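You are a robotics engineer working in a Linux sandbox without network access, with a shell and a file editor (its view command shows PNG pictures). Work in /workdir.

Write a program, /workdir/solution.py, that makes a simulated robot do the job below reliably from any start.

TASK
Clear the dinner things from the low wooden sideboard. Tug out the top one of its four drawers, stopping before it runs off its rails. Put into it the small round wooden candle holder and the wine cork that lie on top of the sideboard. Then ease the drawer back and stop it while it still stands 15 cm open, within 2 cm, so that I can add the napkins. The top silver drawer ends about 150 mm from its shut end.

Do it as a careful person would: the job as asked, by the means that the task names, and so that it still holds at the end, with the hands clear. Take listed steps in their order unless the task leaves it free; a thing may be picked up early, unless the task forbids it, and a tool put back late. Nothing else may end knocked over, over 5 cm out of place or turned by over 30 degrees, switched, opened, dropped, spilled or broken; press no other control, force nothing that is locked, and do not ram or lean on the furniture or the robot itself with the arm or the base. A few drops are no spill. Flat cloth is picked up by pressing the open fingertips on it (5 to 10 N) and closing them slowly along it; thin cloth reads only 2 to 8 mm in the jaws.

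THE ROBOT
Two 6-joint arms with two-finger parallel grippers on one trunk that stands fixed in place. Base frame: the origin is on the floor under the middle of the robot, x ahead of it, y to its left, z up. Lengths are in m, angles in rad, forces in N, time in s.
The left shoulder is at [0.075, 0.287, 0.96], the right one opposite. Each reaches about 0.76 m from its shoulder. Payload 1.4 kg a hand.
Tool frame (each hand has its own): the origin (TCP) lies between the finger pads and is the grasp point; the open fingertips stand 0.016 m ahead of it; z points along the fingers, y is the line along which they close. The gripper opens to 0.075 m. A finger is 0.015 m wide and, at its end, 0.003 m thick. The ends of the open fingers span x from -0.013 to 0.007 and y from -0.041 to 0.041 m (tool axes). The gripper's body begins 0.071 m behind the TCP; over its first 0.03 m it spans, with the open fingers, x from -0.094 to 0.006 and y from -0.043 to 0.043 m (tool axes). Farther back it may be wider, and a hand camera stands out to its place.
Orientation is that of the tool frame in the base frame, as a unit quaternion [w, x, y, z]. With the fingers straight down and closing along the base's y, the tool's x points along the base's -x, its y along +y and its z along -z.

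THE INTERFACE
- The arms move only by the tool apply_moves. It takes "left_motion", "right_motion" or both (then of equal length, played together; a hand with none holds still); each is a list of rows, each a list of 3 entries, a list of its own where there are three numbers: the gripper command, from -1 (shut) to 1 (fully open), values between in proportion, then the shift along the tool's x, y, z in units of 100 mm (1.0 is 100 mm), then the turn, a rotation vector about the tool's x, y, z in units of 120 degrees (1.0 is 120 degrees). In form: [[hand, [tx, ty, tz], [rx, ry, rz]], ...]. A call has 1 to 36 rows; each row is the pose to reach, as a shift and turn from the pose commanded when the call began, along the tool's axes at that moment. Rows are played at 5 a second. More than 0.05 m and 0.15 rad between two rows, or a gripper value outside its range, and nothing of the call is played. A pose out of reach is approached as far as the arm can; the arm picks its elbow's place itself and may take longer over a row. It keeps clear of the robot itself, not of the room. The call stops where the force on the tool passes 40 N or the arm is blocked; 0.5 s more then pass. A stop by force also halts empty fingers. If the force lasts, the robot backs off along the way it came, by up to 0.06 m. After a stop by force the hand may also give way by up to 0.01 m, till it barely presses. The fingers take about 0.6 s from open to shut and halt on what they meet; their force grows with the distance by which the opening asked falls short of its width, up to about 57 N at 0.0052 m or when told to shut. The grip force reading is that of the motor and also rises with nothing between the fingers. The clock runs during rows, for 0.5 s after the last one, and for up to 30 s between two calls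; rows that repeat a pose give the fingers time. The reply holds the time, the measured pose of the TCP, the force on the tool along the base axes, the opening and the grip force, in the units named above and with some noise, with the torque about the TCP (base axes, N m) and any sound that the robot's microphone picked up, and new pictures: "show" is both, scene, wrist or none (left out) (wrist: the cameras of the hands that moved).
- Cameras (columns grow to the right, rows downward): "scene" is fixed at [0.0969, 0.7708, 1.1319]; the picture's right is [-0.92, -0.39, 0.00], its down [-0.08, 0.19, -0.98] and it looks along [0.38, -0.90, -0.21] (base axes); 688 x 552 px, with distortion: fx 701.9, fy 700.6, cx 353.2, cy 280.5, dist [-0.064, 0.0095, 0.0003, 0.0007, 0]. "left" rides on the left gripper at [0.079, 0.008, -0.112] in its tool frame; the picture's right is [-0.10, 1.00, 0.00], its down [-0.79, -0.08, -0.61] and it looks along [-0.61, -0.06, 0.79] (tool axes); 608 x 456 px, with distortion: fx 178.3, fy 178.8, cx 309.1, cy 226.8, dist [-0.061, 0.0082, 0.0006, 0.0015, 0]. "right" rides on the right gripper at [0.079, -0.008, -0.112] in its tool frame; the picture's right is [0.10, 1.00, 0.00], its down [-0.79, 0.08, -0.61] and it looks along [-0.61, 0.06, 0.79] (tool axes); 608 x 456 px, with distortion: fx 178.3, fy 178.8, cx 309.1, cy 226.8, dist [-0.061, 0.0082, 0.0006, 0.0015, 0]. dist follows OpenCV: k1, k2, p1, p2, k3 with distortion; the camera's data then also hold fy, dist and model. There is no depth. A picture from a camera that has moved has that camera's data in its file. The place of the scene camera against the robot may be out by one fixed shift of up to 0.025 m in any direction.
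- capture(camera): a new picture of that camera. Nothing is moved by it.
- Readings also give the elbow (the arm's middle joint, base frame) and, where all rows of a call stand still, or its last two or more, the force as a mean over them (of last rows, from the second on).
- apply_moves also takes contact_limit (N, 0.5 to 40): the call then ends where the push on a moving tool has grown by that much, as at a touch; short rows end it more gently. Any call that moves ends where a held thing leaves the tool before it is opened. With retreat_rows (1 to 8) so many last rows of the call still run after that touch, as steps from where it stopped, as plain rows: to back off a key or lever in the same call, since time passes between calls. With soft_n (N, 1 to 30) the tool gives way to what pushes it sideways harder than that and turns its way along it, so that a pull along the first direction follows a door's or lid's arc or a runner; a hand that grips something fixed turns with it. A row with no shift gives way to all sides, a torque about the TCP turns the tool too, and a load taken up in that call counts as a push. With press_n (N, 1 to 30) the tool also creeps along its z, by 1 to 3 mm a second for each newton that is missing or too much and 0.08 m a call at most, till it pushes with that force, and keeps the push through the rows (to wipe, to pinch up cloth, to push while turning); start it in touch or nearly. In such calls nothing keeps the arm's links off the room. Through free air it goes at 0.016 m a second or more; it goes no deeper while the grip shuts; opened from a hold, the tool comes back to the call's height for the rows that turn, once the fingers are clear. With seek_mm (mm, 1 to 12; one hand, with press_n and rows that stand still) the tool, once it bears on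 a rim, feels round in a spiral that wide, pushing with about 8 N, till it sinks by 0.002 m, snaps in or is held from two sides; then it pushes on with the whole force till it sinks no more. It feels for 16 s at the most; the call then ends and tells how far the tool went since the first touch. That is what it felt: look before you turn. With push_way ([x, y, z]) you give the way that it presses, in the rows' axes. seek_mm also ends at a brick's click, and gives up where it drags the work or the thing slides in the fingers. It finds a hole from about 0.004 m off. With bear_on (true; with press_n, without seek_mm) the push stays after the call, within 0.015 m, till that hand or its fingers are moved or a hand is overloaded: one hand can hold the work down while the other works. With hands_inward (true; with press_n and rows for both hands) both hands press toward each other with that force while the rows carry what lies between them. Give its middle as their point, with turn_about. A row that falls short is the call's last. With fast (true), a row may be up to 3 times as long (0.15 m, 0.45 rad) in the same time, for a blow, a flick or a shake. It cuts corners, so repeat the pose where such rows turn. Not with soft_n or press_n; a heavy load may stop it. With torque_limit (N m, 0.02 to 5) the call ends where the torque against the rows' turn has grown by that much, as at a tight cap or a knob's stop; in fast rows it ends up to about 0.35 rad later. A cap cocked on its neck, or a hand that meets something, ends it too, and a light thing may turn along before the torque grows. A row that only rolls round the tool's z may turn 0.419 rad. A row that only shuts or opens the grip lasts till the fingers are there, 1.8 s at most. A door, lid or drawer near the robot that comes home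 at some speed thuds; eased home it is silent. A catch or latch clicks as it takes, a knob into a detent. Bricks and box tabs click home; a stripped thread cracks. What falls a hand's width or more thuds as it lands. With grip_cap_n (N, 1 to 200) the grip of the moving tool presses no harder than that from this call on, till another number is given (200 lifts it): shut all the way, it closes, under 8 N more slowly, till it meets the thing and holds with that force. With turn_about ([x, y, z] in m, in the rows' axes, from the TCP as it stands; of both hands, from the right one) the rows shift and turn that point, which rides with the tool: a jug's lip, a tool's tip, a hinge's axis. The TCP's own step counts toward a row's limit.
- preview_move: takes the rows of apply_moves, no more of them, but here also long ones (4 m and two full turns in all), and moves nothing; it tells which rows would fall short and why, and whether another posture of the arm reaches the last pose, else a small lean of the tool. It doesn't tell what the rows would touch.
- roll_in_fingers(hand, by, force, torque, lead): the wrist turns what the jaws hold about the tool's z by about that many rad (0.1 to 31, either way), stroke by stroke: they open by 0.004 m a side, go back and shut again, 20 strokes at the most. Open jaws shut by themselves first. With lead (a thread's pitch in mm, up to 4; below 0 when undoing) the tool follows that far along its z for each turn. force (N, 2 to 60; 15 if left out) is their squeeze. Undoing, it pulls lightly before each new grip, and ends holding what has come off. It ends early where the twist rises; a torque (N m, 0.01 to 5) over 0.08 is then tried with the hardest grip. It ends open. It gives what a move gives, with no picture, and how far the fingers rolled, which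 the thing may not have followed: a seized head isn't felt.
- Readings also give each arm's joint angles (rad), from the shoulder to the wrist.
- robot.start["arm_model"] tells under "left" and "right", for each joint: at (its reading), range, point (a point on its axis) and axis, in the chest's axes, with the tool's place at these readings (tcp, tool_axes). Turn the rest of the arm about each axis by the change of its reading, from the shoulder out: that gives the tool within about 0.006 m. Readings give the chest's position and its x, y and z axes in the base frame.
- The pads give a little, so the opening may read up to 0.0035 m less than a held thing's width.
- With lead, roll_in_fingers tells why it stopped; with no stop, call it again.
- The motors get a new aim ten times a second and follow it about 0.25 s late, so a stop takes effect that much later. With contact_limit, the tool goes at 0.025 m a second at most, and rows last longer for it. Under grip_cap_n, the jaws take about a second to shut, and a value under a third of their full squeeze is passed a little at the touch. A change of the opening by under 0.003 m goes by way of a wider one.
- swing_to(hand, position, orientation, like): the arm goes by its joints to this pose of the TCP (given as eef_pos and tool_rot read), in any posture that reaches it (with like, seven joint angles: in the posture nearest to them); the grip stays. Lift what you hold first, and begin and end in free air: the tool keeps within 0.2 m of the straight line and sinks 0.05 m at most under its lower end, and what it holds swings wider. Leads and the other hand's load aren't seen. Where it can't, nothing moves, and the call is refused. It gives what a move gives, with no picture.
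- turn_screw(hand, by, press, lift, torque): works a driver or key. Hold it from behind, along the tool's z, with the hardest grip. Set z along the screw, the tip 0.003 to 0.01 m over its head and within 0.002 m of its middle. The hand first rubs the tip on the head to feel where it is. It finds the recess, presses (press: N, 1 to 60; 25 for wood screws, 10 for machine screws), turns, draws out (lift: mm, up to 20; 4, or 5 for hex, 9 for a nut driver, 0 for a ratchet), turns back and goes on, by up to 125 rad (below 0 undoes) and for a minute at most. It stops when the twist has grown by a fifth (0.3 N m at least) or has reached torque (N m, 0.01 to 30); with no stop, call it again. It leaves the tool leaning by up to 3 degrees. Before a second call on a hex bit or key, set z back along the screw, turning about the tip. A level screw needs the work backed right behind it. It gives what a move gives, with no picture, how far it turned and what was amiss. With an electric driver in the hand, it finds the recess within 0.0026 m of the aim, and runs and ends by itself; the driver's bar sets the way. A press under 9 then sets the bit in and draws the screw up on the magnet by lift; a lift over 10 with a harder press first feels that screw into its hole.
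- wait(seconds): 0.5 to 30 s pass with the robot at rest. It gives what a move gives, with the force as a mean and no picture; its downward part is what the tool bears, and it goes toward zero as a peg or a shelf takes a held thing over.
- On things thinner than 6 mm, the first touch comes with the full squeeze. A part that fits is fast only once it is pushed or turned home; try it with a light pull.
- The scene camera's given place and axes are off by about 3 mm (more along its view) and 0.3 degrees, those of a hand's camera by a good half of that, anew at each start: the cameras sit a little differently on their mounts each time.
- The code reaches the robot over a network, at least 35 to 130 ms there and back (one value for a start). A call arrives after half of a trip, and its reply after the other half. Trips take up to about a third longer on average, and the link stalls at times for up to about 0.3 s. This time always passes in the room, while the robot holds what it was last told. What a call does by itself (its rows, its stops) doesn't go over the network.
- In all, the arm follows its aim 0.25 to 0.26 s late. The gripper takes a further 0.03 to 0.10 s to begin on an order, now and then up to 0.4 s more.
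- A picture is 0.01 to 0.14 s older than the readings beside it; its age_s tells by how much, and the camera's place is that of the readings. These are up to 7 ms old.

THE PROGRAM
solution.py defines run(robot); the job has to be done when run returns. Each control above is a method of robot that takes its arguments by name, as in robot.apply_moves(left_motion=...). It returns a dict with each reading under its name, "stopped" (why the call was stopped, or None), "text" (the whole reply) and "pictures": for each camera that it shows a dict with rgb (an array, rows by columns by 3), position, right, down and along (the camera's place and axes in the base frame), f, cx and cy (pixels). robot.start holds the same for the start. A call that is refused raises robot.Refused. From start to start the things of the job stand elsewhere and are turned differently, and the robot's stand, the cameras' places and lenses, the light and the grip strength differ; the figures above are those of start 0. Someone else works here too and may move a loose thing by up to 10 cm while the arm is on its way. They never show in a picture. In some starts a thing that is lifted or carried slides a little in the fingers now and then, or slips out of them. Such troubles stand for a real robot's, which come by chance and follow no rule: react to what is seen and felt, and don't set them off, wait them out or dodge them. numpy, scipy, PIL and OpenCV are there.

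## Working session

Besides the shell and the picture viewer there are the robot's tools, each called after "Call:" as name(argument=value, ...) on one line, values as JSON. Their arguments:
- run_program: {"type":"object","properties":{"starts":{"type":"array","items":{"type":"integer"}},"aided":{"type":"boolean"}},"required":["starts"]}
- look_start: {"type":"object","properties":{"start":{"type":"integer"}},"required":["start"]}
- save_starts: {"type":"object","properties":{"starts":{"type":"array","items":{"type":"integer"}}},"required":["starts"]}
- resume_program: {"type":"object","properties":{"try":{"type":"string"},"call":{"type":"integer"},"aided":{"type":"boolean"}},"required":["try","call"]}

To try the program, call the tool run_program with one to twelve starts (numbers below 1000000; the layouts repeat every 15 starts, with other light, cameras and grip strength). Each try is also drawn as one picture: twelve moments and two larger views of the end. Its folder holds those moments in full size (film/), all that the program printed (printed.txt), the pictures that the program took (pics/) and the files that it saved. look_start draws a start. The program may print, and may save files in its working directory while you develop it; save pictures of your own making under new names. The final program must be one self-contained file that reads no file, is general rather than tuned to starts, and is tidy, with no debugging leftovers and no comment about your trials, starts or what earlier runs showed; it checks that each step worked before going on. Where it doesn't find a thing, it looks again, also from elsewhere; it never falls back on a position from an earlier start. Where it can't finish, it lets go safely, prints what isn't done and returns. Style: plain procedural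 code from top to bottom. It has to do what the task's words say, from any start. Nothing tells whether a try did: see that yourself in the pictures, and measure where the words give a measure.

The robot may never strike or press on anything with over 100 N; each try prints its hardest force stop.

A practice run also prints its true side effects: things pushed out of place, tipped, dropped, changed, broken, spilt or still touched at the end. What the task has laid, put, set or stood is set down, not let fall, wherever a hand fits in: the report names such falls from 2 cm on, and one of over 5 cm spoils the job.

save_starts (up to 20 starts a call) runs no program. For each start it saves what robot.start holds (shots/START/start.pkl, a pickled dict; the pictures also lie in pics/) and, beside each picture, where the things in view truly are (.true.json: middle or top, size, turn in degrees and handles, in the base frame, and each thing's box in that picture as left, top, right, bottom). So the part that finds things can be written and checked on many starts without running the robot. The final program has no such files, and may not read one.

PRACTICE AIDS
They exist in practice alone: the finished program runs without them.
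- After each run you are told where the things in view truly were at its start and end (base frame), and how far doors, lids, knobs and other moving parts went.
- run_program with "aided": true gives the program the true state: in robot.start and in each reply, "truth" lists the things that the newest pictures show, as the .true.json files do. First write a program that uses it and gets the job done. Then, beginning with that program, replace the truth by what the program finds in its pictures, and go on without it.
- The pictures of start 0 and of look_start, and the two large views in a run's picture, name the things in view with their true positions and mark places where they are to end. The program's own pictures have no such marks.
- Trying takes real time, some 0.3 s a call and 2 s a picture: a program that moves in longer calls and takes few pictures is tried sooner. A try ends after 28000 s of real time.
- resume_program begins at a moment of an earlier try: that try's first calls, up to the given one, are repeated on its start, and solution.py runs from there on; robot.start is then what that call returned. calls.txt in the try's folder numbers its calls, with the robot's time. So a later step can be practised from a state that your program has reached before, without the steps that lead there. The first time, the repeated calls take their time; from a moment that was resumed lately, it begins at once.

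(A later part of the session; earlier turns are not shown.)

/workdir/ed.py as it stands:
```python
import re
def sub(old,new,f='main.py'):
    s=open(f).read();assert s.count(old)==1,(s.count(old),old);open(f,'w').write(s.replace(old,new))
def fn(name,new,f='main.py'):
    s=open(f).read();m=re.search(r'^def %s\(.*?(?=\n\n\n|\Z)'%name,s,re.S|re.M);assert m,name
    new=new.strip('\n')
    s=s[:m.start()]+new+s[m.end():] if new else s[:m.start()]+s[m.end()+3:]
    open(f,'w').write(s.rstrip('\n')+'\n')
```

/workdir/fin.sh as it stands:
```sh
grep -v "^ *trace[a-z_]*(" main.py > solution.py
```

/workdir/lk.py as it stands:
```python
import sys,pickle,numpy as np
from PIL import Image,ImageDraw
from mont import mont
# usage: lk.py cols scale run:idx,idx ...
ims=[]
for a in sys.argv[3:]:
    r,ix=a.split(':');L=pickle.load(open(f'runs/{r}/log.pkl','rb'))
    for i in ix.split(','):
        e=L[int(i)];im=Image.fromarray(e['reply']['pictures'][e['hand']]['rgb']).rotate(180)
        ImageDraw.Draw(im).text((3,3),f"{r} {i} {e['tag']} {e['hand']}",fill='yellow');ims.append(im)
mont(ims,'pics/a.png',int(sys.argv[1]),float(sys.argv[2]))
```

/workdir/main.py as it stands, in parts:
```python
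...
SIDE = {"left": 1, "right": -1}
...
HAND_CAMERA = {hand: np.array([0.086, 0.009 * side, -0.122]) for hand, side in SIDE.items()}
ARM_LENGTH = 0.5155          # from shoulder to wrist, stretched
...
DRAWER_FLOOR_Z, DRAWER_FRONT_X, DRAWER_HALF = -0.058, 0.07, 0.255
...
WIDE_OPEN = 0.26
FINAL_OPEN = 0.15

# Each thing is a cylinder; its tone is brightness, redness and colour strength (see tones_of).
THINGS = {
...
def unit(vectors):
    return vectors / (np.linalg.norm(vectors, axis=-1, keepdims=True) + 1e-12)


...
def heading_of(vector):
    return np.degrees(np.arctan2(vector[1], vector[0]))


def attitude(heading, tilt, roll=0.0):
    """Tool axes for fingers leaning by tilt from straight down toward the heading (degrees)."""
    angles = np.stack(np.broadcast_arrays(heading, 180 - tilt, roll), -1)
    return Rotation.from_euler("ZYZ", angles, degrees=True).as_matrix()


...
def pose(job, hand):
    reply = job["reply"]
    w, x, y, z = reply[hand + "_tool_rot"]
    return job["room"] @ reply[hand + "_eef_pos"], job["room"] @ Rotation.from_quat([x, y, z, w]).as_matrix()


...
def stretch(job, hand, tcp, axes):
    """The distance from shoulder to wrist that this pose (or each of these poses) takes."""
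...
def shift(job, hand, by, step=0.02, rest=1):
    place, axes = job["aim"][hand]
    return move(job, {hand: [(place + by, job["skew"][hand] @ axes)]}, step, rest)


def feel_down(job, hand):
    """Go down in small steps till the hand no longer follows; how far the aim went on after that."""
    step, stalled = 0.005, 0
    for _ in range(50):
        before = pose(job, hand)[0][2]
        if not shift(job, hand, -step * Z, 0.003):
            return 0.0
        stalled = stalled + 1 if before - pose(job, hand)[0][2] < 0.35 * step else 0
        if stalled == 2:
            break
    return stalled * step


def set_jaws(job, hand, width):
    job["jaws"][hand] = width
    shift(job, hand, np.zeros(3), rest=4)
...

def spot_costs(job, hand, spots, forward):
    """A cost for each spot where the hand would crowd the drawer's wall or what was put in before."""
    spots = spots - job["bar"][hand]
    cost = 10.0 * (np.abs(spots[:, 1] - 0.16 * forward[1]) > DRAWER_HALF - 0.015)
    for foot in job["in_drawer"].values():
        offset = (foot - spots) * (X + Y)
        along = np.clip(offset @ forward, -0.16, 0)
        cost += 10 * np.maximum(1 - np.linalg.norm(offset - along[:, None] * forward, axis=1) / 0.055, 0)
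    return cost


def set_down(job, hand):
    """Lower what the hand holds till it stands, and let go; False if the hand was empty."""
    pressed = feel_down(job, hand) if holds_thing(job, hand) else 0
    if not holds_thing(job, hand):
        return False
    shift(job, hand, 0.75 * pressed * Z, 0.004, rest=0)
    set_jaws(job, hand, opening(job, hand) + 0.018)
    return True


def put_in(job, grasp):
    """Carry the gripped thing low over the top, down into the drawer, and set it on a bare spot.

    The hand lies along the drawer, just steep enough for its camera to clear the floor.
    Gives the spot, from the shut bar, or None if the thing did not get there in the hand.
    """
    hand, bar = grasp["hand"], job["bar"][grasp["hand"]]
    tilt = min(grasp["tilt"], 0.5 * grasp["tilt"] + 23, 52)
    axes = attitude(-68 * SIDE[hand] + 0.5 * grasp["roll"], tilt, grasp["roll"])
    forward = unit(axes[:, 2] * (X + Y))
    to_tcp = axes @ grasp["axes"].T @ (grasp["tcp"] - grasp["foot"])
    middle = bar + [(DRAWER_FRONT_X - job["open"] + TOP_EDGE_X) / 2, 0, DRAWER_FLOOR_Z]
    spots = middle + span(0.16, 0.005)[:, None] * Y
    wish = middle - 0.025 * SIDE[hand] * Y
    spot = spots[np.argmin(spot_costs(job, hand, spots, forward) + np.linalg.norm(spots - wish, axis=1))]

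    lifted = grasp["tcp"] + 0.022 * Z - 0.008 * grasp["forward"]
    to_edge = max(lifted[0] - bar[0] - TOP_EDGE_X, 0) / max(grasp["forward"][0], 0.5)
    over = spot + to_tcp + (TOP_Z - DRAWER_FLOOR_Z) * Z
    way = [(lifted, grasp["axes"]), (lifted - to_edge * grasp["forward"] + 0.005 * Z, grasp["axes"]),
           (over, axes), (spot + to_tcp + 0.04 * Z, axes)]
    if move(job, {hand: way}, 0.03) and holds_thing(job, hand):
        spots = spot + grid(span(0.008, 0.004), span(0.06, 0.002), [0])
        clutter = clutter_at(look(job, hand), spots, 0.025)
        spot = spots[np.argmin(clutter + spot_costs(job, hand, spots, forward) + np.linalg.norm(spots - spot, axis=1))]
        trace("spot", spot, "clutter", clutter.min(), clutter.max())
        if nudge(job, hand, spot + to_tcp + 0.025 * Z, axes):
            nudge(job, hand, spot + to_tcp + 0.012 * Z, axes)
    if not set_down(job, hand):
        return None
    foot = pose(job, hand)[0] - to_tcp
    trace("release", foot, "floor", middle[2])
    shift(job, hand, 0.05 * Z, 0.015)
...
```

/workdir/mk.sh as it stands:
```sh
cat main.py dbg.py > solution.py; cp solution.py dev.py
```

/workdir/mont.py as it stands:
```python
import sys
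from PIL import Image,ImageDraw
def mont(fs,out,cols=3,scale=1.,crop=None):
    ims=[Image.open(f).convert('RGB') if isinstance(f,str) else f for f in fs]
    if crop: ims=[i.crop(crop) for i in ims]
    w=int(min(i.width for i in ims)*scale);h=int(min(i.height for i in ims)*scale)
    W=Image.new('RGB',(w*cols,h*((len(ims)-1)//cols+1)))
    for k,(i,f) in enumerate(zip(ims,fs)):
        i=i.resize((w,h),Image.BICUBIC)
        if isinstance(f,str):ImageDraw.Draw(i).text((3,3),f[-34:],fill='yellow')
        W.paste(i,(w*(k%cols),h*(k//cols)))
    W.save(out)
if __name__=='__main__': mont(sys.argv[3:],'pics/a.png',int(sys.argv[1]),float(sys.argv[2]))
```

```bash
cd /workdir && cp main.py main_v6.py && python3 - <<'E'
from ed import *
fn('feel_down','''
def feel_down(job, hand):
    """Go down in small steps till the hand no longer follows; how far the aim is then under it."""
    step, stalled = 0.005, 0
    for _ in range(50):
        before = pose(job, hand)[0][2]
        if not shift(job, hand, -step * Z, 0.003):
            break
        height = pose(job, hand)[0][2]
        pressed = height - job["aim"][hand][0][2]
        stalled = stalled + 1 if before - height < 0.35 * step and pressed > 0.003 else 0
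        if stalled == 2:
            return pressed
    return 0.0
''')
sub('''    shift(job, hand, 0.75 * pressed * Z, 0.004, rest=0)''','''    shift(job, hand, np.clip(pressed - 0.005, 0, 0.013) * Z, 0.004, rest=0)''')
fn('spot_costs','''
def spot_costs(job, hand, spots, axes):
    """A cost for each spot that stretches the arm, or crowds the drawer's wall or what was put in before."""
    cost = 15 * np.maximum(stretch(job, hand, spots, axes) - ARM_LENGTH + 0.025, 0)
    spots, forward = spots - job["bar"][hand], unit(axes[:, 2] * (X + Y))
    cost += 10 * (np.abs(spots[:, 1] - 0.16 * forward[1]) > DRAWER_HALF - 0.015)
    for foot in job["in_drawer"].values():
        offset = (foot - spots) * (X + Y)
        along = np.clip(offset @ forward, -0.16, 0)
        cost += 10 * np.maximum(1 - np.linalg.norm(offset - along[:, None] * forward, axis=1) / 0.055, 0)
    return cost
''')
sub('''    forward = unit(axes[:, 2] * (X + Y))
    to_tcp''','''    to_tcp''')
sub('''spot_costs(job, hand, spots, forward) + np.linalg.norm(spots - wish''','''spot_costs(job, hand, spots, axes) + np.linalg.norm(spots - wish''')
sub('''spot_costs(job, hand, spots, forward) + np.linalg.norm(spots - spot''','''spot_costs(job, hand, spots, axes) + np.linalg.norm(spots - spot''')
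sub('''    spots, forward = spots - job["bar"][hand], unit(axes[:, 2] * (X + Y))''','''    spots, forward = spots - job["bar"][hand], -unit(axes @ HAND_CAMERA[hand] * (X + Y))''')
E
sh mk.sh; python3 - <<'E'
from dev import *
for h in SIDE:
  for tilt,roll in((44,0),(52,0),(52,-15),(52,15)):
    ax=attitude(-68*SIDE[h]+roll/2,tilt,roll)
    print(h,tilt,roll,heading_of(-unit(ax@HAND_CAMERA[h]*(X+Y))),heading_of(ax[:,2]))
E
```

```text
left 44 0 -71.51279124554449 -68.00000000000001
left 52 0 -71.45467169426281 -68.00000000000001
left 52 -15 -70.28813392410242 -75.5
left 52 15 -72.48167577059965 -60.5
right 44 0 71.51279124554449 68.00000000000001
right 52 0 71.45467169426281 68.00000000000001
right 52 -15 72.48167577059965 60.5
right 52 15 70.28813392410242 75.5
```

```bash
cd /workdir && python3 - <<'E'
from ed import *
sub('''-unit(axes @ HAND_CAMERA[hand] * (X + Y))''','''attitude(ALONG_THE_DRAWER[hand], 90)[:, 2]''')
sub('''attitude(-68 * SIDE[hand] + 0.5 * grasp["roll"]''','''attitude(ALONG_THE_DRAWER[hand] + 0.5 * grasp["roll"]''')
sub('''FINAL_OPEN = 0.15
''','''FINAL_OPEN = 0.15
ALONG_THE_DRAWER = {"left": -68, "right": 68}   # the heading of a hand that sets a thing down in it
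''')
E
sh mk.sh; python3 -c "import solution"; grep -v "^ *trace[a-z_]*(" main.py > /tmp/clean.py; awk 'length>120' /tmp/clean.py; python3 -m pyflakes /tmp/clean.py 2>&1 | head
```

```text
python3.13: No module named pyflakes
```

Call:
run_program(starts=[207,182,237,217,252,242,241,251,244,248,250,253])

```text
start 207: the program ran to its end; ended at 163 s after 102 calls; force stops 0; side effects: none; picture: runs/024_start207/film.png
truly, at the start (base frame, m): top silver drawer middle [0.786, -0.05, 0.707], slid to 0.0 (shut 0.0, open 0.31); candle holder middle [0.718, -0.074, 0.838], turned 107.0 degrees; wine cork middle [0.754, 0.013, 0.845], turned 108.0 degrees
truly, at the end (base frame, m): top silver drawer middle [0.637, -0.05, 0.707], slid to 0.1486 (shut 0.0, open 0.31); candle holder middle [0.627, -0.058, 0.705], turned 155.0 degrees; top silver drawer compartment top [0.694, -0.05, 0.692], turned 0.0 degrees; wine cork middle [0.635, -0.015, 0.712], turned 47.0 degrees
truly, parts that move: top silver drawer slides from 0 (shut) to 310 (open) mm: 0 at the start, 0 to 256.4 on the way, 148.6 at the end; third silver drawer slides from 0 (shut) to 310 (open) mm: 0 at the start, 0 to 0 on the way, 0 at the end; second silver drawer slides from 0 (shut) to 310 (open) mm: 0 at the start, 0 to 0 on the way, 0 at the end
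The top drawer stands 145 mm open.
The candle holder is in the drawer.
The wine cork is in the drawer.

start 182: the program ran to its end; ended at 161 s after 103 calls; force stops 0; side effects: none; picture: runs/024_start182/film.png
truly, at the start (base frame, m): top silver drawer middle [0.786, 0.0, 0.707], slid to 0.0 (shut 0.0, open 0.31); candle holder middle [0.668, -0.071, 0.838], turned 23.0 degrees; wine cork middle [0.753, 0.069, 0.845], turned 88.0 degrees
truly, at the end (base frame, m): top silver drawer middle [0.637, 0.0, 0.707], slid to 0.1483 (shut 0.0, open 0.31); candle holder middle [0.643, 0.038, 0.706], turned 71.0 degrees; top silver drawer compartment top [0.695, 0.0, 0.692], turned 0.0 degrees; wine cork middle [0.642, -0.127, 0.712], turned 24.0 degrees
truly, parts that move: top silver drawer slides from 0 (shut) to 310 (open) mm: 0 at the start, 0 to 256.7 on the way, 148.3 at the end; third silver drawer slides from 0 (shut) to 310 (open) mm: 0 at the start, 0 to 0 on the way, 0 at the end; second silver drawer slides from 0 (shut) to 310 (open) mm: 0 at the start, 0 to 0 on the way, 0 at the end
The top drawer stands 145 mm open.
The candle holder is in the drawer.
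The wine cork is in the drawer.

start 237: the program ran to its end; ended at 163 s after 100 calls; force stops 0; side effects: none; picture: runs/024_start237/film.png
truly, at the start (base frame, m): top silver drawer middle [0.786, -0.05, 0.707], slid to 0.0 (shut 0.0, open 0.31); candle holder middle [0.718, -0.074, 0.838], turned 107.0 degrees; wine cork middle [0.754, 0.013, 0.845], turned 108.0 degrees
truly, at the end (base frame, m): top silver drawer middle [0.637, -0.05, 0.707], slid to 0.1482 (shut 0.0, open 0.31); candle holder middle [0.649, -0.002, 0.705], turned 156.0 degrees; top silver drawer compartment top [0.695, -0.05, 0.692], turned 0.0 degrees; wine cork middle [0.62, -0.126, 0.712], turned 46.0 degrees
truly, parts that move: top silver drawer slides from 0 (shut) to 310 (open) mm: 0 at the start, 0 to 257 on the way, 148.2 at the end; third silver drawer slides from 0 (shut) to 310 (open) mm: 0 at the start, 0 to 0 on the way, 0 at the end; second silver drawer slides from 0 (shut) to 310 (open) mm: 0 at the start, 0 to 0 on the way, 0 at the end
The top drawer stands 146 mm open.
The candle holder is in the drawer.
The wine cork is in the drawer.

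start 217: the program ran to its end; ended at 162 s after 102 calls; force stops 0; side effects: none; picture: runs/024_start217/film.png
truly, at the start (base frame, m): top silver drawer middle [0.786, 0.0, 0.707], slid to 0.0 (shut 0.0, open 0.31); candle holder middle [0.673, 0.019, 0.838], turned 73.0 degrees; wine cork middle [0.748, -0.041, 0.845], turned -26.0 degrees
truly, at the end (base frame, m): top silver drawer middle [0.637, 0.0, 0.707], slid to 0.1483 (shut 0.0, open 0.31); candle holder middle [0.63, -0.019, 0.705], turned 30.0 degrees; top silver drawer compartment top [0.695, 0.0, 0.692], turned 0.0 degrees; wine cork middle [0.649, -0.078, 0.712], turned 35.0 degrees
truly, parts that move: top silver drawer slides from 0 (shut) to 310 (open) mm: 0 at the start, 0 to 259 on the way, 148.3 at the end; third silver drawer slides from 0 (shut) to 310 (open) mm: 0 at the start, 0 to 0 on the way, 0 at the end; second silver drawer slides from 0 (shut) to 310 (open) mm: 0 at the start, 0 to 0 on the way, 0 at the end
The top drawer stands 147 mm open.
The candle holder is in the drawer.
The wine cork is in the drawer.

start 252: the program ran to its end; ended at 160 s after 100 calls; force stops 0; side effects: none; picture: runs/024_start252/film.png
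truly, at the start (base frame, m): top silver drawer middle [0.786, -0.05, 0.707], slid to 0.0 (shut 0.0, open 0.31); candle holder middle [0.718, -0.074, 0.838], turned 107.0 degrees; wine cork middle [0.754, 0.013, 0.845], turned 108.0 degrees
truly, at the end (base frame, m): top silver drawer middle [0.64, -0.05, 0.707], slid to 0.1453 (shut 0.0, open 0.31); candle holder middle [0.631, -0.054, 0.705], turned 159.0 degrees; top silver drawer compartment top [0.698, -0.05, 0.692], turned 0.0 degrees; wine cork middle [0.654, 0.015, 0.707], turned 59.0 degrees
truly, parts that move: top silver drawer slides from 0 (shut) to 310 (open) mm: 0 at the start, 0 to 253.5 on the way, 145.3 at the end; monday lid turns from 0 (shut) to 120 (open) degrees: -0 at the start, -0 to -0 on the way, -0 at the end; third silver drawer slides from 0 (shut) to 310 (open) mm: 0 at the start, 0 to 0 on the way, 0 at the end; second silver drawer slides from 0 (shut) to 310 (open) mm: 0 at the start, 0 to 0 on the way, 0 at the end
The top drawer stands 144 mm open.
The candle holder is in the drawer.
The wine cork is in the drawer.

start 242: the program ran to its end; ended at 176 s after 106 calls; force stops 0; side effects: none; picture: runs/024_start242/film.png
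truly, at the start (base frame, m): top silver drawer middle [0.786, 0.0, 0.707], slid to 0.0 (shut 0.0, open 0.31); candle holder middle [0.668, -0.071, 0.838], turned 23.0 degrees; wine cork middle [0.753, 0.069, 0.845], turned 88.0 degrees
truly, at the end (base frame, m): top silver drawer middle [0.637, 0.0, 0.707], slid to 0.1481 (shut 0.0, open 0.31); candle holder middle [0.645, -0.075, 0.706], turned 88.0 degrees; top silver drawer compartment top [0.695, 0.0, 0.692], turned 0.0 degrees; wine cork middle [0.632, -0.015, 0.712], turned 28.0 degrees
truly, parts that move: top silver drawer slides from 0 (shut) to 310 (open) mm: 0 at the start, 0 to 256.5 on the way, 148.1 at the end; third silver drawer slides from 0 (shut) to 310 (open) mm: 0 at the start, 0 to 0 on the way, 0 at the end; second silver drawer slides from 0 (shut) to 310 (open) mm: 0 at the start, 0 to 0 on the way, 0 at the end
The top drawer stands 145 mm open.
The candle holder is in the drawer.
The wine cork is in the drawer.

start 241: the program ran to its end; ended at 163 s after 103 calls; force stops 0; side effects: none; picture: runs/024_start241/film.png
truly, at the start (base frame, m): top silver drawer middle [0.636, 0.05, 0.707], slid to 0.0 (shut 0.0, open 0.31); candle holder middle [0.688, -0.157, 0.838], turned -118.0 degrees; wine cork middle [0.631, 0.059, 0.845], turned 28.0 degrees
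truly, at the end (base frame, m): top silver drawer middle [0.484, 0.05, 0.707], slid to 0.1514 (shut 0.0, open 0.31); candle holder middle [0.461, 0.041, 0.705], turned -61.0 degrees; top silver drawer compartment top [0.542, 0.05, 0.692], turned 0.0 degrees; wine cork middle [0.458, 0.095, 0.712], turned -18.0 degrees; fork middle [0.482, 0.244, 0.693], turned 0.0 degrees; fork middle [0.482, 0.287, 0.693], turned -2.0 degrees; fork middle [0.482, 0.204, 0.693], turned -1.0 degrees; fork middle [0.482, 0.161, 0.693], turned -1.0 degrees; spoon middle [0.482, -0.157, 0.695], turned -1.0 degrees; fork middle [0.482, 0.118, 0.693], turned 0.0 degrees; spoon middle [0.482, -0.103, 0.695], turned -2.0 degrees; spoon middle [0.481, 0.068, 0.695], turned -1.0 degrees
truly, parts that move: top silver drawer slides from 0 (shut) to 310 (open) mm: 0 at the start, 0 to 214.2 on the way, 151.4 at the end; third silver drawer slides from 0 (shut) to 310 (open) mm: 0 at the start, 0 to 0 on the way, 0 at the end; second silver drawer slides from 0 (shut) to 310 (open) mm: 0 at the start, 0 to 0 on the way, 0 at the end
The top drawer stands 150 mm open.
The candle holder is in the drawer.
The wine cork is in the drawer.

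start 251: the program ran to its end; ended at 165 s after 101 calls; force stops 0; side effects: none; picture: runs/024_start251/film.png
truly, at the start (base frame, m): top silver drawer middle [0.636, 0.05, 0.707], slid to 0.0 (shut 0.0, open 0.31); candle holder middle [0.603, -0.18, 0.838], turned -21.0 degrees; wine cork middle [0.67, 0.067, 0.845], turned 172.0 degrees
truly, at the end (base frame, m): top silver drawer middle [0.49, 0.05, 0.707], slid to 0.146 (shut 0.0, open 0.31); candle holder middle [0.461, 0.048, 0.705], turned 37.0 degrees; top silver drawer compartment top [0.547, 0.05, 0.692], turned 0.0 degrees; wine cork middle [0.451, 0.141, 0.712], turned 124.0 degrees; fork middle [0.487, 0.244, 0.693], turned 0.0 degrees; fork middle [0.487, 0.287, 0.693], turned -2.0 degrees; fork middle [0.487, 0.204, 0.693], turned -1.0 degrees; spoon middle [0.487, -0.157, 0.695], turned -1.0 degrees; fork middle [0.487, 0.161, 0.693], turned -1.0 degrees; fork middle [0.487, 0.118, 0.693], turned 0.0 degrees; spoon middle [0.487, -0.103, 0.695], turned -2.0 degrees; spoon middle [0.488, 0.073, 0.695], turned -5.0 degrees
truly, parts that move: top silver drawer slides from 0 (shut) to 310 (open) mm: 0 at the start, 0 to 208.4 on the way, 146 at the end; third silver drawer slides from 0 (shut) to 310 (open) mm: 0 at the start, 0 to 0 on the way, 0 at the end; second silver drawer slides from 0 (shut) to 310 (open) mm: 0 at the start, 0 to 0 on the way, 0 at the end
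The top drawer stands 146 mm open.
The candle holder is in the drawer.
The wine cork is in the drawer.

start 244: the program ran to its end; ended at 168 s after 106 calls; force stops 0; side effects: none; picture: runs/024_start244/film.png
truly, at the start (base frame, m): top silver drawer middle [0.786, -0.05, 0.707], slid to 0.0 (shut 0.0, open 0.31); candle holder middle [0.705, -0.108, 0.838], turned -167.0 degrees; wine cork middle [0.694, 0.119, 0.845], turned -173.0 degrees
truly, at the end (base frame, m): top silver drawer middle [0.638, -0.05, 0.707], slid to 0.1475 (shut 0.0, open 0.31); candle holder middle [0.648, -0.117, 0.705], turned -108.0 degrees; top silver drawer compartment top [0.696, -0.05, 0.692], turned 0.0 degrees; wine cork middle [0.632, -0.061, 0.712], turned 134.0 degrees
truly, parts that move: top silver drawer slides from 0 (shut) to 310 (open) mm: 0 at the start, 0 to 256.2 on the way, 147.5 at the end; third silver drawer slides from 0 (shut) to 310 (open) mm: 0 at the start, 0 to 0 on the way, 0 at the end; second silver drawer slides from 0 (shut) to 310 (open) mm: 0 at the start, 0 to 0 on the way, 0 at the end
The top drawer stands 145 mm open.
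The candle holder is in the drawer.
The wine cork is in the drawer.

start 248: the program ran to its end; ended at 160 s after 105 calls; force stops 0; side effects: none; picture: runs/024_start248/film.png
truly, at the start (base frame, m): top silver drawer middle [0.786, 0.05, 0.707], slid to 0.0 (shut 0.0, open 0.31); candle holder middle [0.745, -0.118, 0.838], turned 164.0 degrees; wine cork middle [0.734, 0.215, 0.845], turned -84.0 degrees
truly, at the end (base frame, m): top silver drawer middle [0.638, 0.05, 0.707], slid to 0.1477 (shut 0.0, open 0.31); candle holder middle [0.632, 0.048, 0.705], turned -132.0 degrees; top silver drawer compartment top [0.695, 0.05, 0.692], turned 0.0 degrees; wine cork middle [0.652, 0.099, 0.712], turned -148.0 degrees
truly, parts that move: top silver drawer slides from 0 (shut) to 310 (open) mm: 0 at the start, 0 to 257.8 on the way, 147.7 at the end; third silver drawer slides from 0 (shut) to 310 (open) mm: 0 at the start, 0 to 0 on the way, 0 at the end; second silver drawer slides from 0 (shut) to 310 (open) mm: 0 at the start, 0 to 0 on the way, 0 at the end
The top drawer stands 146 mm open.
The candle holder is in the drawer.
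The wine cork is in the drawer.

start 250: the program ran to its end; ended at 162 s after 105 calls; force stops 0; side effects: none; picture: runs/024_start250/film.png
truly, at the start (base frame, m): top silver drawer middle [0.736, 0.05, 0.707], slid to 0.0 (shut 0.0, open 0.31); candle holder middle [0.688, -0.07, 0.838], turned -77.0 degrees; wine cork middle [0.652, 0.031, 0.845], turned 84.0 degrees
truly, at the end (base frame, m): top silver drawer middle [0.588, 0.05, 0.707], slid to 0.1476 (shut 0.0, open 0.31); candle holder middle [0.577, 0.043, 0.705], turned -29.0 degrees; top silver drawer compartment top [0.645, 0.05, 0.692], turned 0.0 degrees; wine cork middle [0.595, 0.1, 0.712], turned 41.0 degrees
truly, parts that move: top silver drawer slides from 0 (shut) to 310 (open) mm: 0 at the start, 0 to 257.1 on the way, 147.6 at the end; third silver drawer slides from 0 (shut) to 310 (open) mm: 0 at the start, 0 to 0 on the way, 0 at the end; second silver drawer slides from 0 (shut) to 310 (open) mm: 0 at the start, 0 to 0 on the way, 0 at the end
The top drawer stands 145 mm open.
The candle holder is in the drawer.
The wine cork is in the drawer.

start 253: the program ran to its end; ended at 164 s after 103 calls; force stops 0; side effects: none; picture: runs/024_start253/film.png
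truly, at the start (base frame, m): top silver drawer middle [0.786, 0.0, 0.707], slid to 0.0 (shut 0.0, open 0.31); candle holder middle [0.673, -0.191, 0.838], turned -87.0 degrees; wine cork middle [0.689, 0.089, 0.845], turned -158.0 degrees
truly, at the end (base frame, m): top silver drawer middle [0.637, 0.0, 0.707], slid to 0.149 (shut 0.0, open 0.31); candle holder middle [0.63, -0.006, 0.705], turned -27.0 degrees; top silver drawer compartment top [0.694, 0.0, 0.692], turned 0.0 degrees; wine cork middle [0.642, 0.085, 0.712], turned 152.0 degrees
truly, parts that move: top silver drawer slides from 0 (shut) to 310 (open) mm: 0 at the start, 0 to 257.1 on the way, 149 at the end; third silver drawer slides from 0 (shut) to 310 (open) mm: 0 at the start, 0 to 0 on the way, 0 at the end; second silver drawer slides from 0 (shut) to 310 (open) mm: 0 at the start, 0 to 0 on the way, 0 at the end
The top drawer stands 149 mm open.
The candle holder is in the drawer.
The wine cork is in the drawer.
```

```bash
cd /workdir && grep -c '!!' runs/024*/log.txt; grep -h '!!' runs/024*/log.txt | cut -c1-260; grep -h "seen drawer" runs/024*/log.txt; tail -40 runs/024_start252/log.txt | head -22; python3 lk.py 2 1 024_start252:15,16
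```

```text
runs/024_start182/log.txt:0
runs/024_start207/log.txt:0
runs/024_start217/log.txt:0
runs/024_start237/log.txt:0
runs/024_start241/log.txt:0
runs/024_start242/log.txt:0
runs/024_start244/log.txt:0
runs/024_start248/log.txt:0
runs/024_start250/log.txt:0
runs/024_start251/log.txt:0
runs/024_start252/log.txt:0
runs/024_start253/log.txt:0
seen drawer right candle holder 1.591 [0.535 0.032 0.69 ] 
seen drawer left wine cork 3.192 [ 0.535 -0.129  0.688] 
seen drawer right candle holder 1.33 [ 0.517 -0.06   0.695] 
seen drawer left wine cork 2.623 [ 0.527 -0.013  0.697] 
seen drawer left candle holder 3.033 [ 0.521 -0.015  0.694] 
seen drawer right wine cork 1.861 [ 0.539 -0.069  0.703] 
seen drawer right candle holder 1.688 [0.537 0.002 0.698] 
seen drawer left wine cork 2.673 [ 0.511 -0.125  0.699] 
seen drawer right candle holder 1.062 [0.399 0.031 0.691] 
seen drawer left wine cork 2.867 [0.393 0.098 0.697] 
seen drawer left wine cork 2.703 [ 0.526 -0.017  0.687] 
seen drawer right candle holder 1.619 [ 0.525 -0.105  0.697] 
seen drawer left wine cork 2.877 [ 0.527 -0.06   0.692] 
seen drawer right candle holder 1.223 [ 0.528 -0.142  0.698] 
seen drawer right candle holder 1.164 [0.521 0.049 0.707] 
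seen drawer left wine cork 2.701 [0.537 0.097 0.701] 
seen drawer right candle holder 1.145 [0.47  0.044 0.695] 
seen drawer left wine cork 2.643 [0.485 0.098 0.7  ] 
seen drawer right candle holder 1.486 [0.392 0.06  0.712] 
seen drawer left wine cork 2.5 [0.388 0.134 0.691] 
seen drawer right candle holder 1.184 [ 0.522 -0.06   0.696] 
seen drawer left wine cork 2.178 [0.549 0.002 0.698] lying [-0.901  0.434  0.   ]
seen drawer right candle holder 1.369 [0.522 0.003 0.705] 
seen drawer left wine cork 2.651 [0.531 0.087 0.704] 
   103.2 l [0.749 0.013 0.858] lag [-1 -2  7] F [-9.8  3.6  1.2] w 0.075  
   105.2 l [0.75  0.013 0.86 ] lag [ 1 -2  8] F [-5.2  1.7  1.4] w 0.022  
   109.7 l [ 0.532 -0.007  0.772] lag [ 4 -2  6] F [ 3.4 -1.7  0.7] w 0.022  
look 15 put_in left [2.1 0.4 1.8]
spot [0.534 0.033 0.699] clutter 0.418 0.999
   113.0 l [0.536 0.027 0.75 ] lag [ 3 -2  5] F [-1.8 -0.1  0.7] w 0.022  
   114.2 l [0.533 0.028 0.734] lag [ 0 -1  1] F [-2.4  1.2  1.7] w 0.022  
   115.3 l [0.534 0.029 0.73 ] lag [ 0 -1  2] F [-3.7  0.   1.9] w 0.022  
   116.5 l [0.534 0.029 0.727] lag [ 0 -1  4] F [-3.9  1.1  2.3] w 0.022  
   117.6 l [0.535 0.027 0.726] lag [ 2 -2  8] F [-4.4  0.7  4. ] w 0.022  
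   118.7 l [0.537 0.025 0.726] lag [ 3 -4 13] F [-4.9  1.2  4.5] w 0.022  
   119.7 l [0.537 0.025 0.727] lag [ 3 -4  6] F [ 1.5 -0.9 -0.3] w 0.022  
   121.4 l [0.535 0.027 0.724] lag [ 2 -2  3] F [-0.8 -0.2  0.9] w 0.04  
release [0.533 0.033 0.697] floor 0.699
   123.0 l [0.533 0.029 0.764] lag [-1 -1 -7] F [ 8.5 -2.9 -4.4] w 0.04  
look 16 check_in_drawer left [2.2 0.6 1.2]
seen drawer left wine cork 2.178 [0.549 0.002 0.698] lying [-0.901  0.434  0.   ]
   127.0 l [0.531 0.03  0.922] lag [ -2   0 -10] F [ 0.   0.  -1.3] w 0.04  
   130.0 l [0.301 0.258 1.033] lag [-1 -1 -7] F [-0.2 -1.7 -3. ] w 0.04  
   133.7 r [ 0.328 -0.05   0.811] lag [3 2 4] F [-0.3 -0.3  0.3] w 0.04  
look 17 grip_bar right [-2.2 -2.5  2.9]
bar [ 0.354 -0.056  0.753] guess [ 0.351 -0.052  0.753] 0.72
```

View /workdir/pics/a.png

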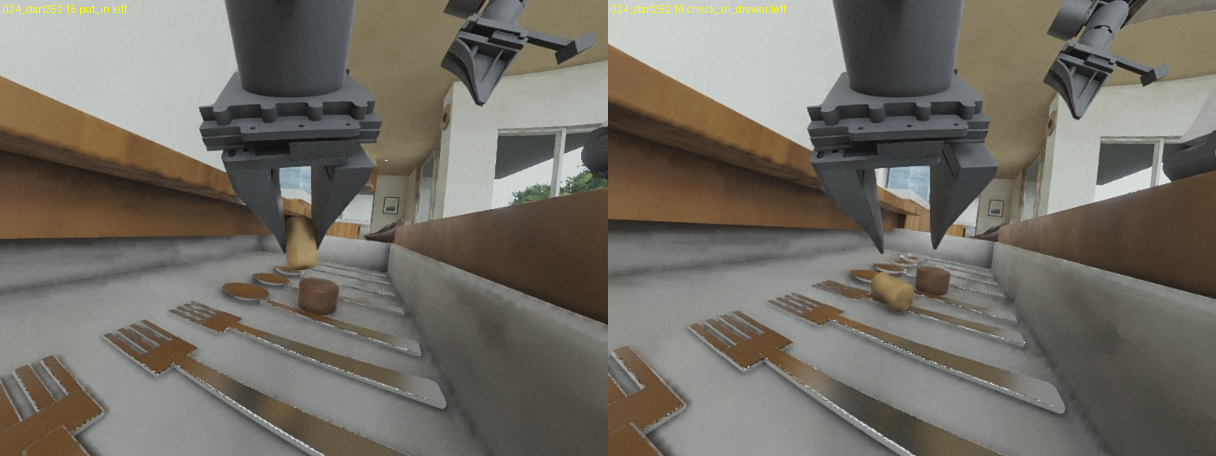

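```bash
cd /workdir && cp main.py main_v7.py && sh fin.sh && python3 - <<'E'
import ast,re
s=open('solution.py').read()
t=ast.parse(s)
print('lines',s.count('\n'),'max len',max(map(len,s.split('\n'))))
print('suspicious:',re.findall(r'trace|pickle|open\(|truth|start\d|trial|\brun \d|TODO',s))
top=[n.name for n in t.body if isinstance(n,(ast.FunctionDef,ast.ClassDef))]
for n in t.body:
    if isinstance(n,ast.Assign):
        top+=[x.id for tt in n.targets for x in ast.walk(tt) if isinstance(x,ast.Name)]
loads={x.id for x in ast.walk(t) if isinstance(x,ast.Name) and isinstance(x.ctx,ast.Load)}
print('unused top',[n for n in top if n not in loads])
for f in t.body:
    if isinstance(f,ast.FunctionDef):
        st={x.id for x in ast.walk(f) if isinstance(x,ast.Name) and isinstance(x.ctx,ast.Store)}|{a.arg for a in f.args.args}
        ld={x.id for x in ast.walk(f) if isinstance(x,ast.Name) and isinstance(x.ctx,ast.Load)}
        u=st-ld-{'_'}
        if u: print(f.name,u)
        import builtins
        inner={g.name for g in ast.walk(f) if isinstance(g,ast.FunctionDef)}|{a.arg for a in ast.walk(f) if isinstance(a,ast.arg)}|{h.name for h in ast.walk(f) if isinstance(h,ast.ExceptHandler)}
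        und=ld-st-set(top)-set(dir(builtins))-inner-{'np','cv2','Rotation'}
        if und: print('UNDEFINED',f.name,und)
E
grep -n "#" solution.py | grep -v -- "-----"
```

```text
lines 984 max len 117
suspicious: []
unused top ['run']
14:# The robot.
16:FINGERTIP = 0.016            # ahead of the TCP
17:FINGER = np.array([[0.003, 0.001, 0.015], [0.01, 0.024, -0.068], [-0.03, 0.001, -0.075]])   # from its pad's plane
19:ARM_LENGTH = 0.5155          # from shoulder to wrist, stretched
20:EASY_REACH = 0.68            # from the shoulder to a thing on the sideboard, seen from above
21:NEAREST_BAR_X = 0.217        # a hand on the bar still clears the robot's bench here
23:# The sideboard, measured from the middle of the top drawer's bar.
24:BAR_HEIGHT = 0.75            # over the floor
32:# The job. The rails end at 0.31 m.
35:ALONG_THE_DRAWER = {"left": -68, "right": 68}   # the heading of a hand that sets a thing down in it
37:# Each thing is a cylinder; its tone is brightness, redness and colour strength (see tones_of).
44:# The least scores for a thing to count as seen: just where it was put, somewhere, and beyond doubt.
47:BARRED = 100                 # the cost of a plan that can't be carried out
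260:        # A glossy end face blends in with the sideboard: its near rim is the edge that shows.
958:        "skew": {hand: np.eye(3) for hand in SIDE},   # from a tool's read axes to its true ones
961:        "bar_offset": np.zeros(3),                    # from where the bar was seen to where it was felt
```

Call:
run_program(starts=[1005,1006,1007,1008,1009,1010,1011,1012,1013,1014,1015,1016])

```text
start 1005: the program ran to its end; ended at 165 s after 103 calls; force stops 0; side effects: none; picture: runs/025_start1005/film.png
truly, at the start (base frame, m): top silver drawer middle [0.786, -0.05, 0.707], slid to 0.0 (shut 0.0, open 0.31); candle holder middle [0.735, -0.165, 0.838], turned -88.0 degrees; wine cork middle [0.66, -0.002, 0.845], turned -127.0 degrees
truly, at the end (base frame, m): top silver drawer middle [0.637, -0.05, 0.707], slid to 0.1487 (shut 0.0, open 0.31); candle holder middle [0.625, -0.057, 0.705], turned -29.0 degrees; top silver drawer compartment top [0.694, -0.05, 0.692], turned 0.0 degrees; wine cork middle [0.639, -0.123, 0.712], turned -85.0 degrees
truly, parts that move: top silver drawer slides from 0 (shut) to 310 (open) mm: 0 at the start, 0 to 256.5 on the way, 148.7 at the end; third silver drawer slides from 0 (shut) to 310 (open) mm: 0 at the start, 0 to 0 on the way, 0 at the end; second silver drawer slides from 0 (shut) to 310 (open) mm: 0 at the start, 0 to 0 on the way, 0 at the end
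The top drawer stands 147 mm open.
The candle holder is in the drawer.
The wine cork is in the drawer.

start 1006: the program ran to its end; ended at 165 s after 104 calls; force stops 0; side effects: none; picture: runs/025_start1006/film.png
truly, at the start (base frame, m): top silver drawer middle [0.636, 0.05, 0.707], slid to 0.0 (shut 0.0, open 0.31); candle holder middle [0.688, -0.157, 0.838], turned -118.0 degrees; wine cork middle [0.631, 0.059, 0.845], turned 28.0 degrees
truly, at the end (base frame, m): top silver drawer middle [0.485, 0.05, 0.707], slid to 0.1504 (shut 0.0, open 0.31); candle holder middle [0.459, 0.04, 0.705], turned -64.0 degrees; top silver drawer compartment top [0.543, 0.05, 0.692], turned 0.0 degrees; wine cork middle [0.461, 0.093, 0.712], turned -19.0 degrees; fork middle [0.483, 0.244, 0.693], turned 0.0 degrees; fork middle [0.483, 0.287, 0.693], turned -2.0 degrees; fork middle [0.483, 0.204, 0.693], turned -1.0 degrees; fork middle [0.483, 0.161, 0.693], turned -1.0 degrees; spoon middle [0.483, -0.157, 0.695], turned -1.0 degrees; fork middle [0.483, 0.118, 0.693], turned 0.0 degrees; spoon middle [0.483, -0.103, 0.695], turned -2.0 degrees; spoon middle [0.483, 0.068, 0.695], turned -1.0 degrees
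truly, parts that move: top silver drawer slides from 0 (shut) to 310 (open) mm: 0 at the start, 0 to 214.9 on the way, 150.4 at the end; third silver drawer slides from 0 (shut) to 310 (open) mm: 0 at the start, 0 to 0 on the way, 0 at the end; second silver drawer slides from 0 (shut) to 310 (open) mm: 0 at the start, 0 to 0 on the way, 0 at the end
The top drawer stands 149 mm open.
The candle holder is in the drawer.
The wine cork is in the drawer.

start 1007: the program ran to its end; ended at 168 s after 107 calls; force stops 0; side effects: none; picture: runs/025_start1007/film.png
truly, at the start (base frame, m): top silver drawer middle [0.786, 0.0, 0.707], slid to 0.0 (shut 0.0, open 0.31); candle holder middle [0.668, -0.071, 0.838], turned 23.0 degrees; wine cork middle [0.753, 0.069, 0.845], turned 88.0 degrees
truly, at the end (base frame, m): top silver drawer middle [0.638, 0.0, 0.707], slid to 0.1474 (shut 0.0, open 0.31); candle holder middle [0.632, -0.011, 0.705], turned 77.0 degrees; top silver drawer compartment top [0.696, 0.0, 0.692], turned 0.0 degrees; wine cork middle [0.631, 0.044, 0.712], turned 27.0 degrees
truly, parts that move: top silver drawer slides from 0 (shut) to 310 (open) mm: 0 at the start, 0 to 257.5 on the way, 147.4 at the end; third silver drawer slides from 0 (shut) to 310 (open) mm: 0 at the start, 0 to 0 on the way, 0 at the end; second silver drawer slides from 0 (shut) to 310 (open) mm: 0 at the start, 0 to 0 on the way, 0 at the end
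The top drawer stands 145 mm open.
The candle holder is in the drawer.
The wine cork is in the drawer.

start 1008: the program ran to its end; ended at 167 s after 104 calls; force stops 0; side effects: none; picture: runs/025_start1008/film.png
truly, at the start (base frame, m): top silver drawer middle [0.736, -0.05, 0.707], slid to 0.0 (shut 0.0, open 0.31); candle holder middle [0.723, -0.162, 0.838], turned 93.0 degrees; wine cork middle [0.72, -0.047, 0.845], turned -117.0 degrees
truly, at the end (base frame, m): top silver drawer middle [0.59, -0.05, 0.707], slid to 0.1453 (shut 0.0, open 0.31); candle holder middle [0.6, -0.12, 0.705], turned 41.0 degrees; top silver drawer compartment top [0.648, -0.05, 0.692], turned 0.0 degrees; wine cork middle [0.586, -0.005, 0.712], turned -70.0 degrees
truly, parts that move: top silver drawer slides from 0 (shut) to 310 (open) mm: 0 at the start, 0 to 257.2 on the way, 145.3 at the end; third silver drawer slides from 0 (shut) to 310 (open) mm: 0 at the start, 0 to 0 on the way, 0 at the end; second silver drawer slides from 0 (shut) to 310 (open) mm: 0 at the start, 0 to 0 on the way, 0 at the end
The top drawer stands 143 mm open.
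The candle holder is in the drawer.
The wine cork is in the drawer.

start 1009: the program ran to its end; ended at 168 s after 102 calls; force stops 0; side effects: none; picture: runs/025_start1009/film.png
truly, at the start (base frame, m): top silver drawer middle [0.786, -0.05, 0.707], slid to 0.0 (shut 0.0, open 0.31); candle holder middle [0.705, -0.108, 0.838], turned -167.0 degrees; wine cork middle [0.694, 0.119, 0.845], turned -173.0 degrees
truly, at the end (base frame, m): top silver drawer middle [0.639, -0.05, 0.707], slid to 0.1464 (shut 0.0, open 0.31); candle holder middle [0.63, -0.056, 0.705], turned -115.0 degrees; top silver drawer compartment top [0.697, -0.05, 0.692], turned 0.0 degrees; wine cork middle [0.642, -0.003, 0.712], turned 135.0 degrees
truly, parts that move: top silver drawer slides from 0 (shut) to 310 (open) mm: 0 at the start, 0 to 255.4 on the way, 146.4 at the end; third silver drawer slides from 0 (shut) to 310 (open) mm: 0 at the start, 0 to 0 on the way, 0 at the end; second silver drawer slides from 0 (shut) to 310 (open) mm: 0 at the start, 0 to 0 on the way, 0 at the end
The top drawer stands 143 mm open.
The candle holder is in the drawer.
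The wine cork is in the drawer.

start 1010: the program ran to its end; ended at 158 s after 100 calls; force stops 0; side effects: none; picture: runs/025_start1010/film.png
truly, at the start (base frame, m): top silver drawer middle [0.786, -0.05, 0.707], slid to 0.0 (shut 0.0, open 0.31); candle holder middle [0.711, -0.156, 0.838], turned -105.0 degrees; wine cork middle [0.718, -0.046, 0.845], turned -64.0 degrees
truly, at the end (base frame, m): top silver drawer middle [0.638, -0.05, 0.707], slid to 0.1475 (shut 0.0, open 0.31); candle holder middle [0.647, -0.012, 0.706], turned -50.0 degrees; top silver drawer compartment top [0.695, -0.05, 0.692], turned 0.0 degrees; wine cork middle [0.638, -0.124, 0.712], turned -18.0 degrees
truly, parts that move: top silver drawer slides from 0 (shut) to 310 (open) mm: 0 at the start, 0 to 257.1 on the way, 147.5 at the end; third silver drawer slides from 0 (shut) to 310 (open) mm: 0 at the start, 0 to 0 on the way, 0 at the end; second silver drawer slides from 0 (shut) to 310 (open) mm: 0 at the start, 0 to 0 on the way, 0 at the end
The top drawer stands 147 mm open.
The candle holder is in the drawer.
The wine cork is in the drawer.

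start 1011: the program ran to its end; ended at 157 s after 101 calls; force stops 0; side effects: none; picture: runs/025_start1011/film.png
truly, at the start (base frame, m): top silver drawer middle [0.786, 0.0, 0.707], slid to 0.0 (shut 0.0, open 0.31); candle holder middle [0.721, 0.013, 0.838], turned 35.0 degrees; wine cork middle [0.71, 0.14, 0.845], turned -160.0 degrees
truly, at the end (base frame, m): top silver drawer middle [0.637, 0.0, 0.707], slid to 0.1488 (shut 0.0, open 0.31); candle holder middle [0.629, -0.018, 0.705], turned -9.0 degrees; top silver drawer compartment top [0.694, 0.0, 0.692], turned 0.0 degrees; wine cork middle [0.648, 0.045, 0.712], turned 144.0 degrees
truly, parts that move: top silver drawer slides from 0 (shut) to 310 (open) mm: 0 at the start, 0 to 257.7 on the way, 148.8 at the end; third silver drawer slides from 0 (shut) to 310 (open) mm: 0 at the start, 0 to 0 on the way, 0 at the end; second silver drawer slides from 0 (shut) to 310 (open) mm: 0 at the start, 0 to 0 on the way, 0 at the end
The top drawer stands 147 mm open.
The candle holder is in the drawer.
The wine cork is in the drawer.

start 1012: the program ran to its end; ended at 164 s after 102 calls; force stops 0; side effects: none; picture: runs/025_start1012/film.png
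truly, at the start (base frame, m): top silver drawer middle [0.786, 0.0, 0.707], slid to 0.0 (shut 0.0, open 0.31); candle holder middle [0.673, 0.019, 0.838], turned 73.0 degrees; wine cork middle [0.748, -0.041, 0.845], turned -26.0 degrees
truly, at the end (base frame, m): top silver drawer middle [0.635, 0.0, 0.707], slid to 0.1504 (shut 0.0, open 0.31); candle holder middle [0.627, -0.015, 0.705], turned 29.0 degrees; top silver drawer compartment top [0.693, 0.0, 0.692], turned 0.0 degrees; wine cork middle [0.641, -0.076, 0.712], turned 41.0 degrees
truly, parts that move: top silver drawer slides from 0 (shut) to 310 (open) mm: 0 at the start, 0 to 259.4 on the way, 150.4 at the end; third silver drawer slides from 0 (shut) to 310 (open) mm: 0 at the start, 0 to 0 on the way, 0 at the end; second silver drawer slides from 0 (shut) to 310 (open) mm: 0 at the start, 0 to 0 on the way, 0 at the end
The top drawer stands 149 mm open.
The candle holder is in the drawer.
The wine cork is in the drawer.

start 1013: the program ran to its end; ended at 173 s after 107 calls; force stops 0; side effects: none; picture: runs/025_start1013/film.png
truly, at the start (base frame, m): top silver drawer middle [0.786, 0.05, 0.707], slid to 0.0 (shut 0.0, open 0.31); candle holder middle [0.745, -0.118, 0.838], turned 164.0 degrees; wine cork middle [0.734, 0.215, 0.845], turned -84.0 degrees
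truly, at the end (base frame, m): top silver drawer middle [0.637, 0.05, 0.707], slid to 0.149 (shut 0.0, open 0.31); candle holder middle [0.635, 0.048, 0.705], turned -138.0 degrees; top silver drawer compartment top [0.694, 0.05, 0.692], turned 0.0 degrees; wine cork middle [0.658, 0.081, 0.706], turned -152.0 degrees
truly, parts that move: top silver drawer slides from 0 (shut) to 310 (open) mm: 0 at the start, 0 to 257.6 on the way, 149 at the end; third silver drawer slides from 0 (shut) to 310 (open) mm: 0 at the start, 0 to 0 on the way, 0 at the end; second silver drawer slides from 0 (shut) to 310 (open) mm: 0 at the start, 0 to 0 on the way, 0 at the end
The top drawer stands 149 mm open.
The candle holder is in the drawer.
The wine cork is in the drawer.

start 1014: the program ran to its end; ended at 183 s after 116 calls; force stops 0; side effects: none; picture: runs/025_start1014/film.png
truly, at the start (base frame, m): top silver drawer middle [0.786, 0.0, 0.707], slid to 0.0 (shut 0.0, open 0.31); candle holder middle [0.704, -0.045, 0.838], turned -175.0 degrees; wine cork middle [0.735, 0.122, 0.845], turned 0.0 degrees
truly, at the end (base frame, m): top silver drawer middle [0.639, 0.0, 0.707], slid to 0.1462 (shut 0.0, open 0.31); candle holder middle [0.633, -0.002, 0.705], turned -127.0 degrees; top silver drawer compartment top [0.697, 0.0, 0.692], turned 0.0 degrees; wine cork middle [0.636, 0.045, 0.712], turned -65.0 degrees
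truly, parts that move: top silver drawer slides from 0 (shut) to 310 (open) mm: 0 at the start, 0 to 257 on the way, 146.2 at the end; third silver drawer slides from 0 (shut) to 310 (open) mm: 0 at the start, 0 to 0 on the way, 0 at the end; second silver drawer slides from 0 (shut) to 310 (open) mm: 0 at the start, 0 to 0 on the way, 0 at the end
The top drawer stands 145 mm open.
The candle holder is in the drawer.
The wine cork is in the drawer.

start 1015: the program ran to its end; ended at 165 s after 103 calls; force stops 0; side effects: none; picture: runs/025_start1015/film.png
truly, at the start (base frame, m): top silver drawer middle [0.736, 0.05, 0.707], slid to 0.0 (shut 0.0, open 0.31); candle holder middle [0.688, -0.07, 0.838], turned -77.0 degrees; wine cork middle [0.652, 0.031, 0.845], turned 84.0 degrees
truly, at the end (base frame, m): top silver drawer middle [0.588, 0.05, 0.707], slid to 0.1474 (shut 0.0, open 0.31); candle holder middle [0.581, 0.045, 0.705], turned -29.0 degrees; top silver drawer compartment top [0.646, 0.05, 0.692], turned 0.0 degrees; wine cork middle [0.611, 0.086, 0.705], turned 22.0 degrees
truly, parts that move: top silver drawer slides from 0 (shut) to 310 (open) mm: 0 at the start, 0 to 258.9 on the way, 147.4 at the end; third silver drawer slides from 0 (shut) to 310 (open) mm: 0 at the start, 0 to 0 on the way, 0 at the end; second silver drawer slides from 0 (shut) to 310 (open) mm: 0 at the start, 0 to 0 on the way, 0 at the end
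The top drawer stands 147 mm open.
The candle holder is in the drawer.
The wine cork is in the drawer.

start 1016: the program ran to its end; ended at 160 s after 100 calls; force stops 0; side effects: none; picture: runs/025_start1016/film.png
truly, at the start (base frame, m): top silver drawer middle [0.636, 0.05, 0.707], slid to 0.0 (shut 0.0, open 0.31); candle holder middle [0.603, -0.18, 0.838], turned -21.0 degrees; wine cork middle [0.67, 0.067, 0.845], turned 172.0 degrees
truly, at the end (base frame, m): top silver drawer middle [0.489, 0.05, 0.707], slid to 0.147 (shut 0.0, open 0.31); candle holder middle [0.461, 0.05, 0.705], turned 36.0 degrees; top silver drawer compartment top [0.546, 0.05, 0.692], turned 0.0 degrees; wine cork middle [0.449, 0.139, 0.712], turned 124.0 degrees; fork middle [0.486, 0.244, 0.693], turned 0.0 degrees; fork middle [0.486, 0.287, 0.693], turned -2.0 degrees; fork middle [0.486, 0.204, 0.693], turned -1.0 degrees; fork middle [0.486, 0.161, 0.693], turned -1.0 degrees; spoon middle [0.486, -0.157, 0.695], turned -1.0 degrees; fork middle [0.486, 0.118, 0.693], turned 0.0 degrees; spoon middle [0.486, -0.103, 0.695], turned -2.0 degrees; spoon middle [0.487, 0.074, 0.695], turned -6.0 degrees
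truly, parts that move: top silver drawer slides from 0 (shut) to 310 (open) mm: 0 at the start, 0 to 207.3 on the way, 147 at the end; third silver drawer slides from 0 (shut) to 310 (open) mm: 0 at the start, 0 to 0 on the way, 0 at the end; second silver drawer slides from 0 (shut) to 310 (open) mm: 0 at the start, 0 to 0 on the way, 0 at the end
The top drawer stands 146 mm open.
The candle holder is in the drawer.
The wine cork is in the drawer.
```

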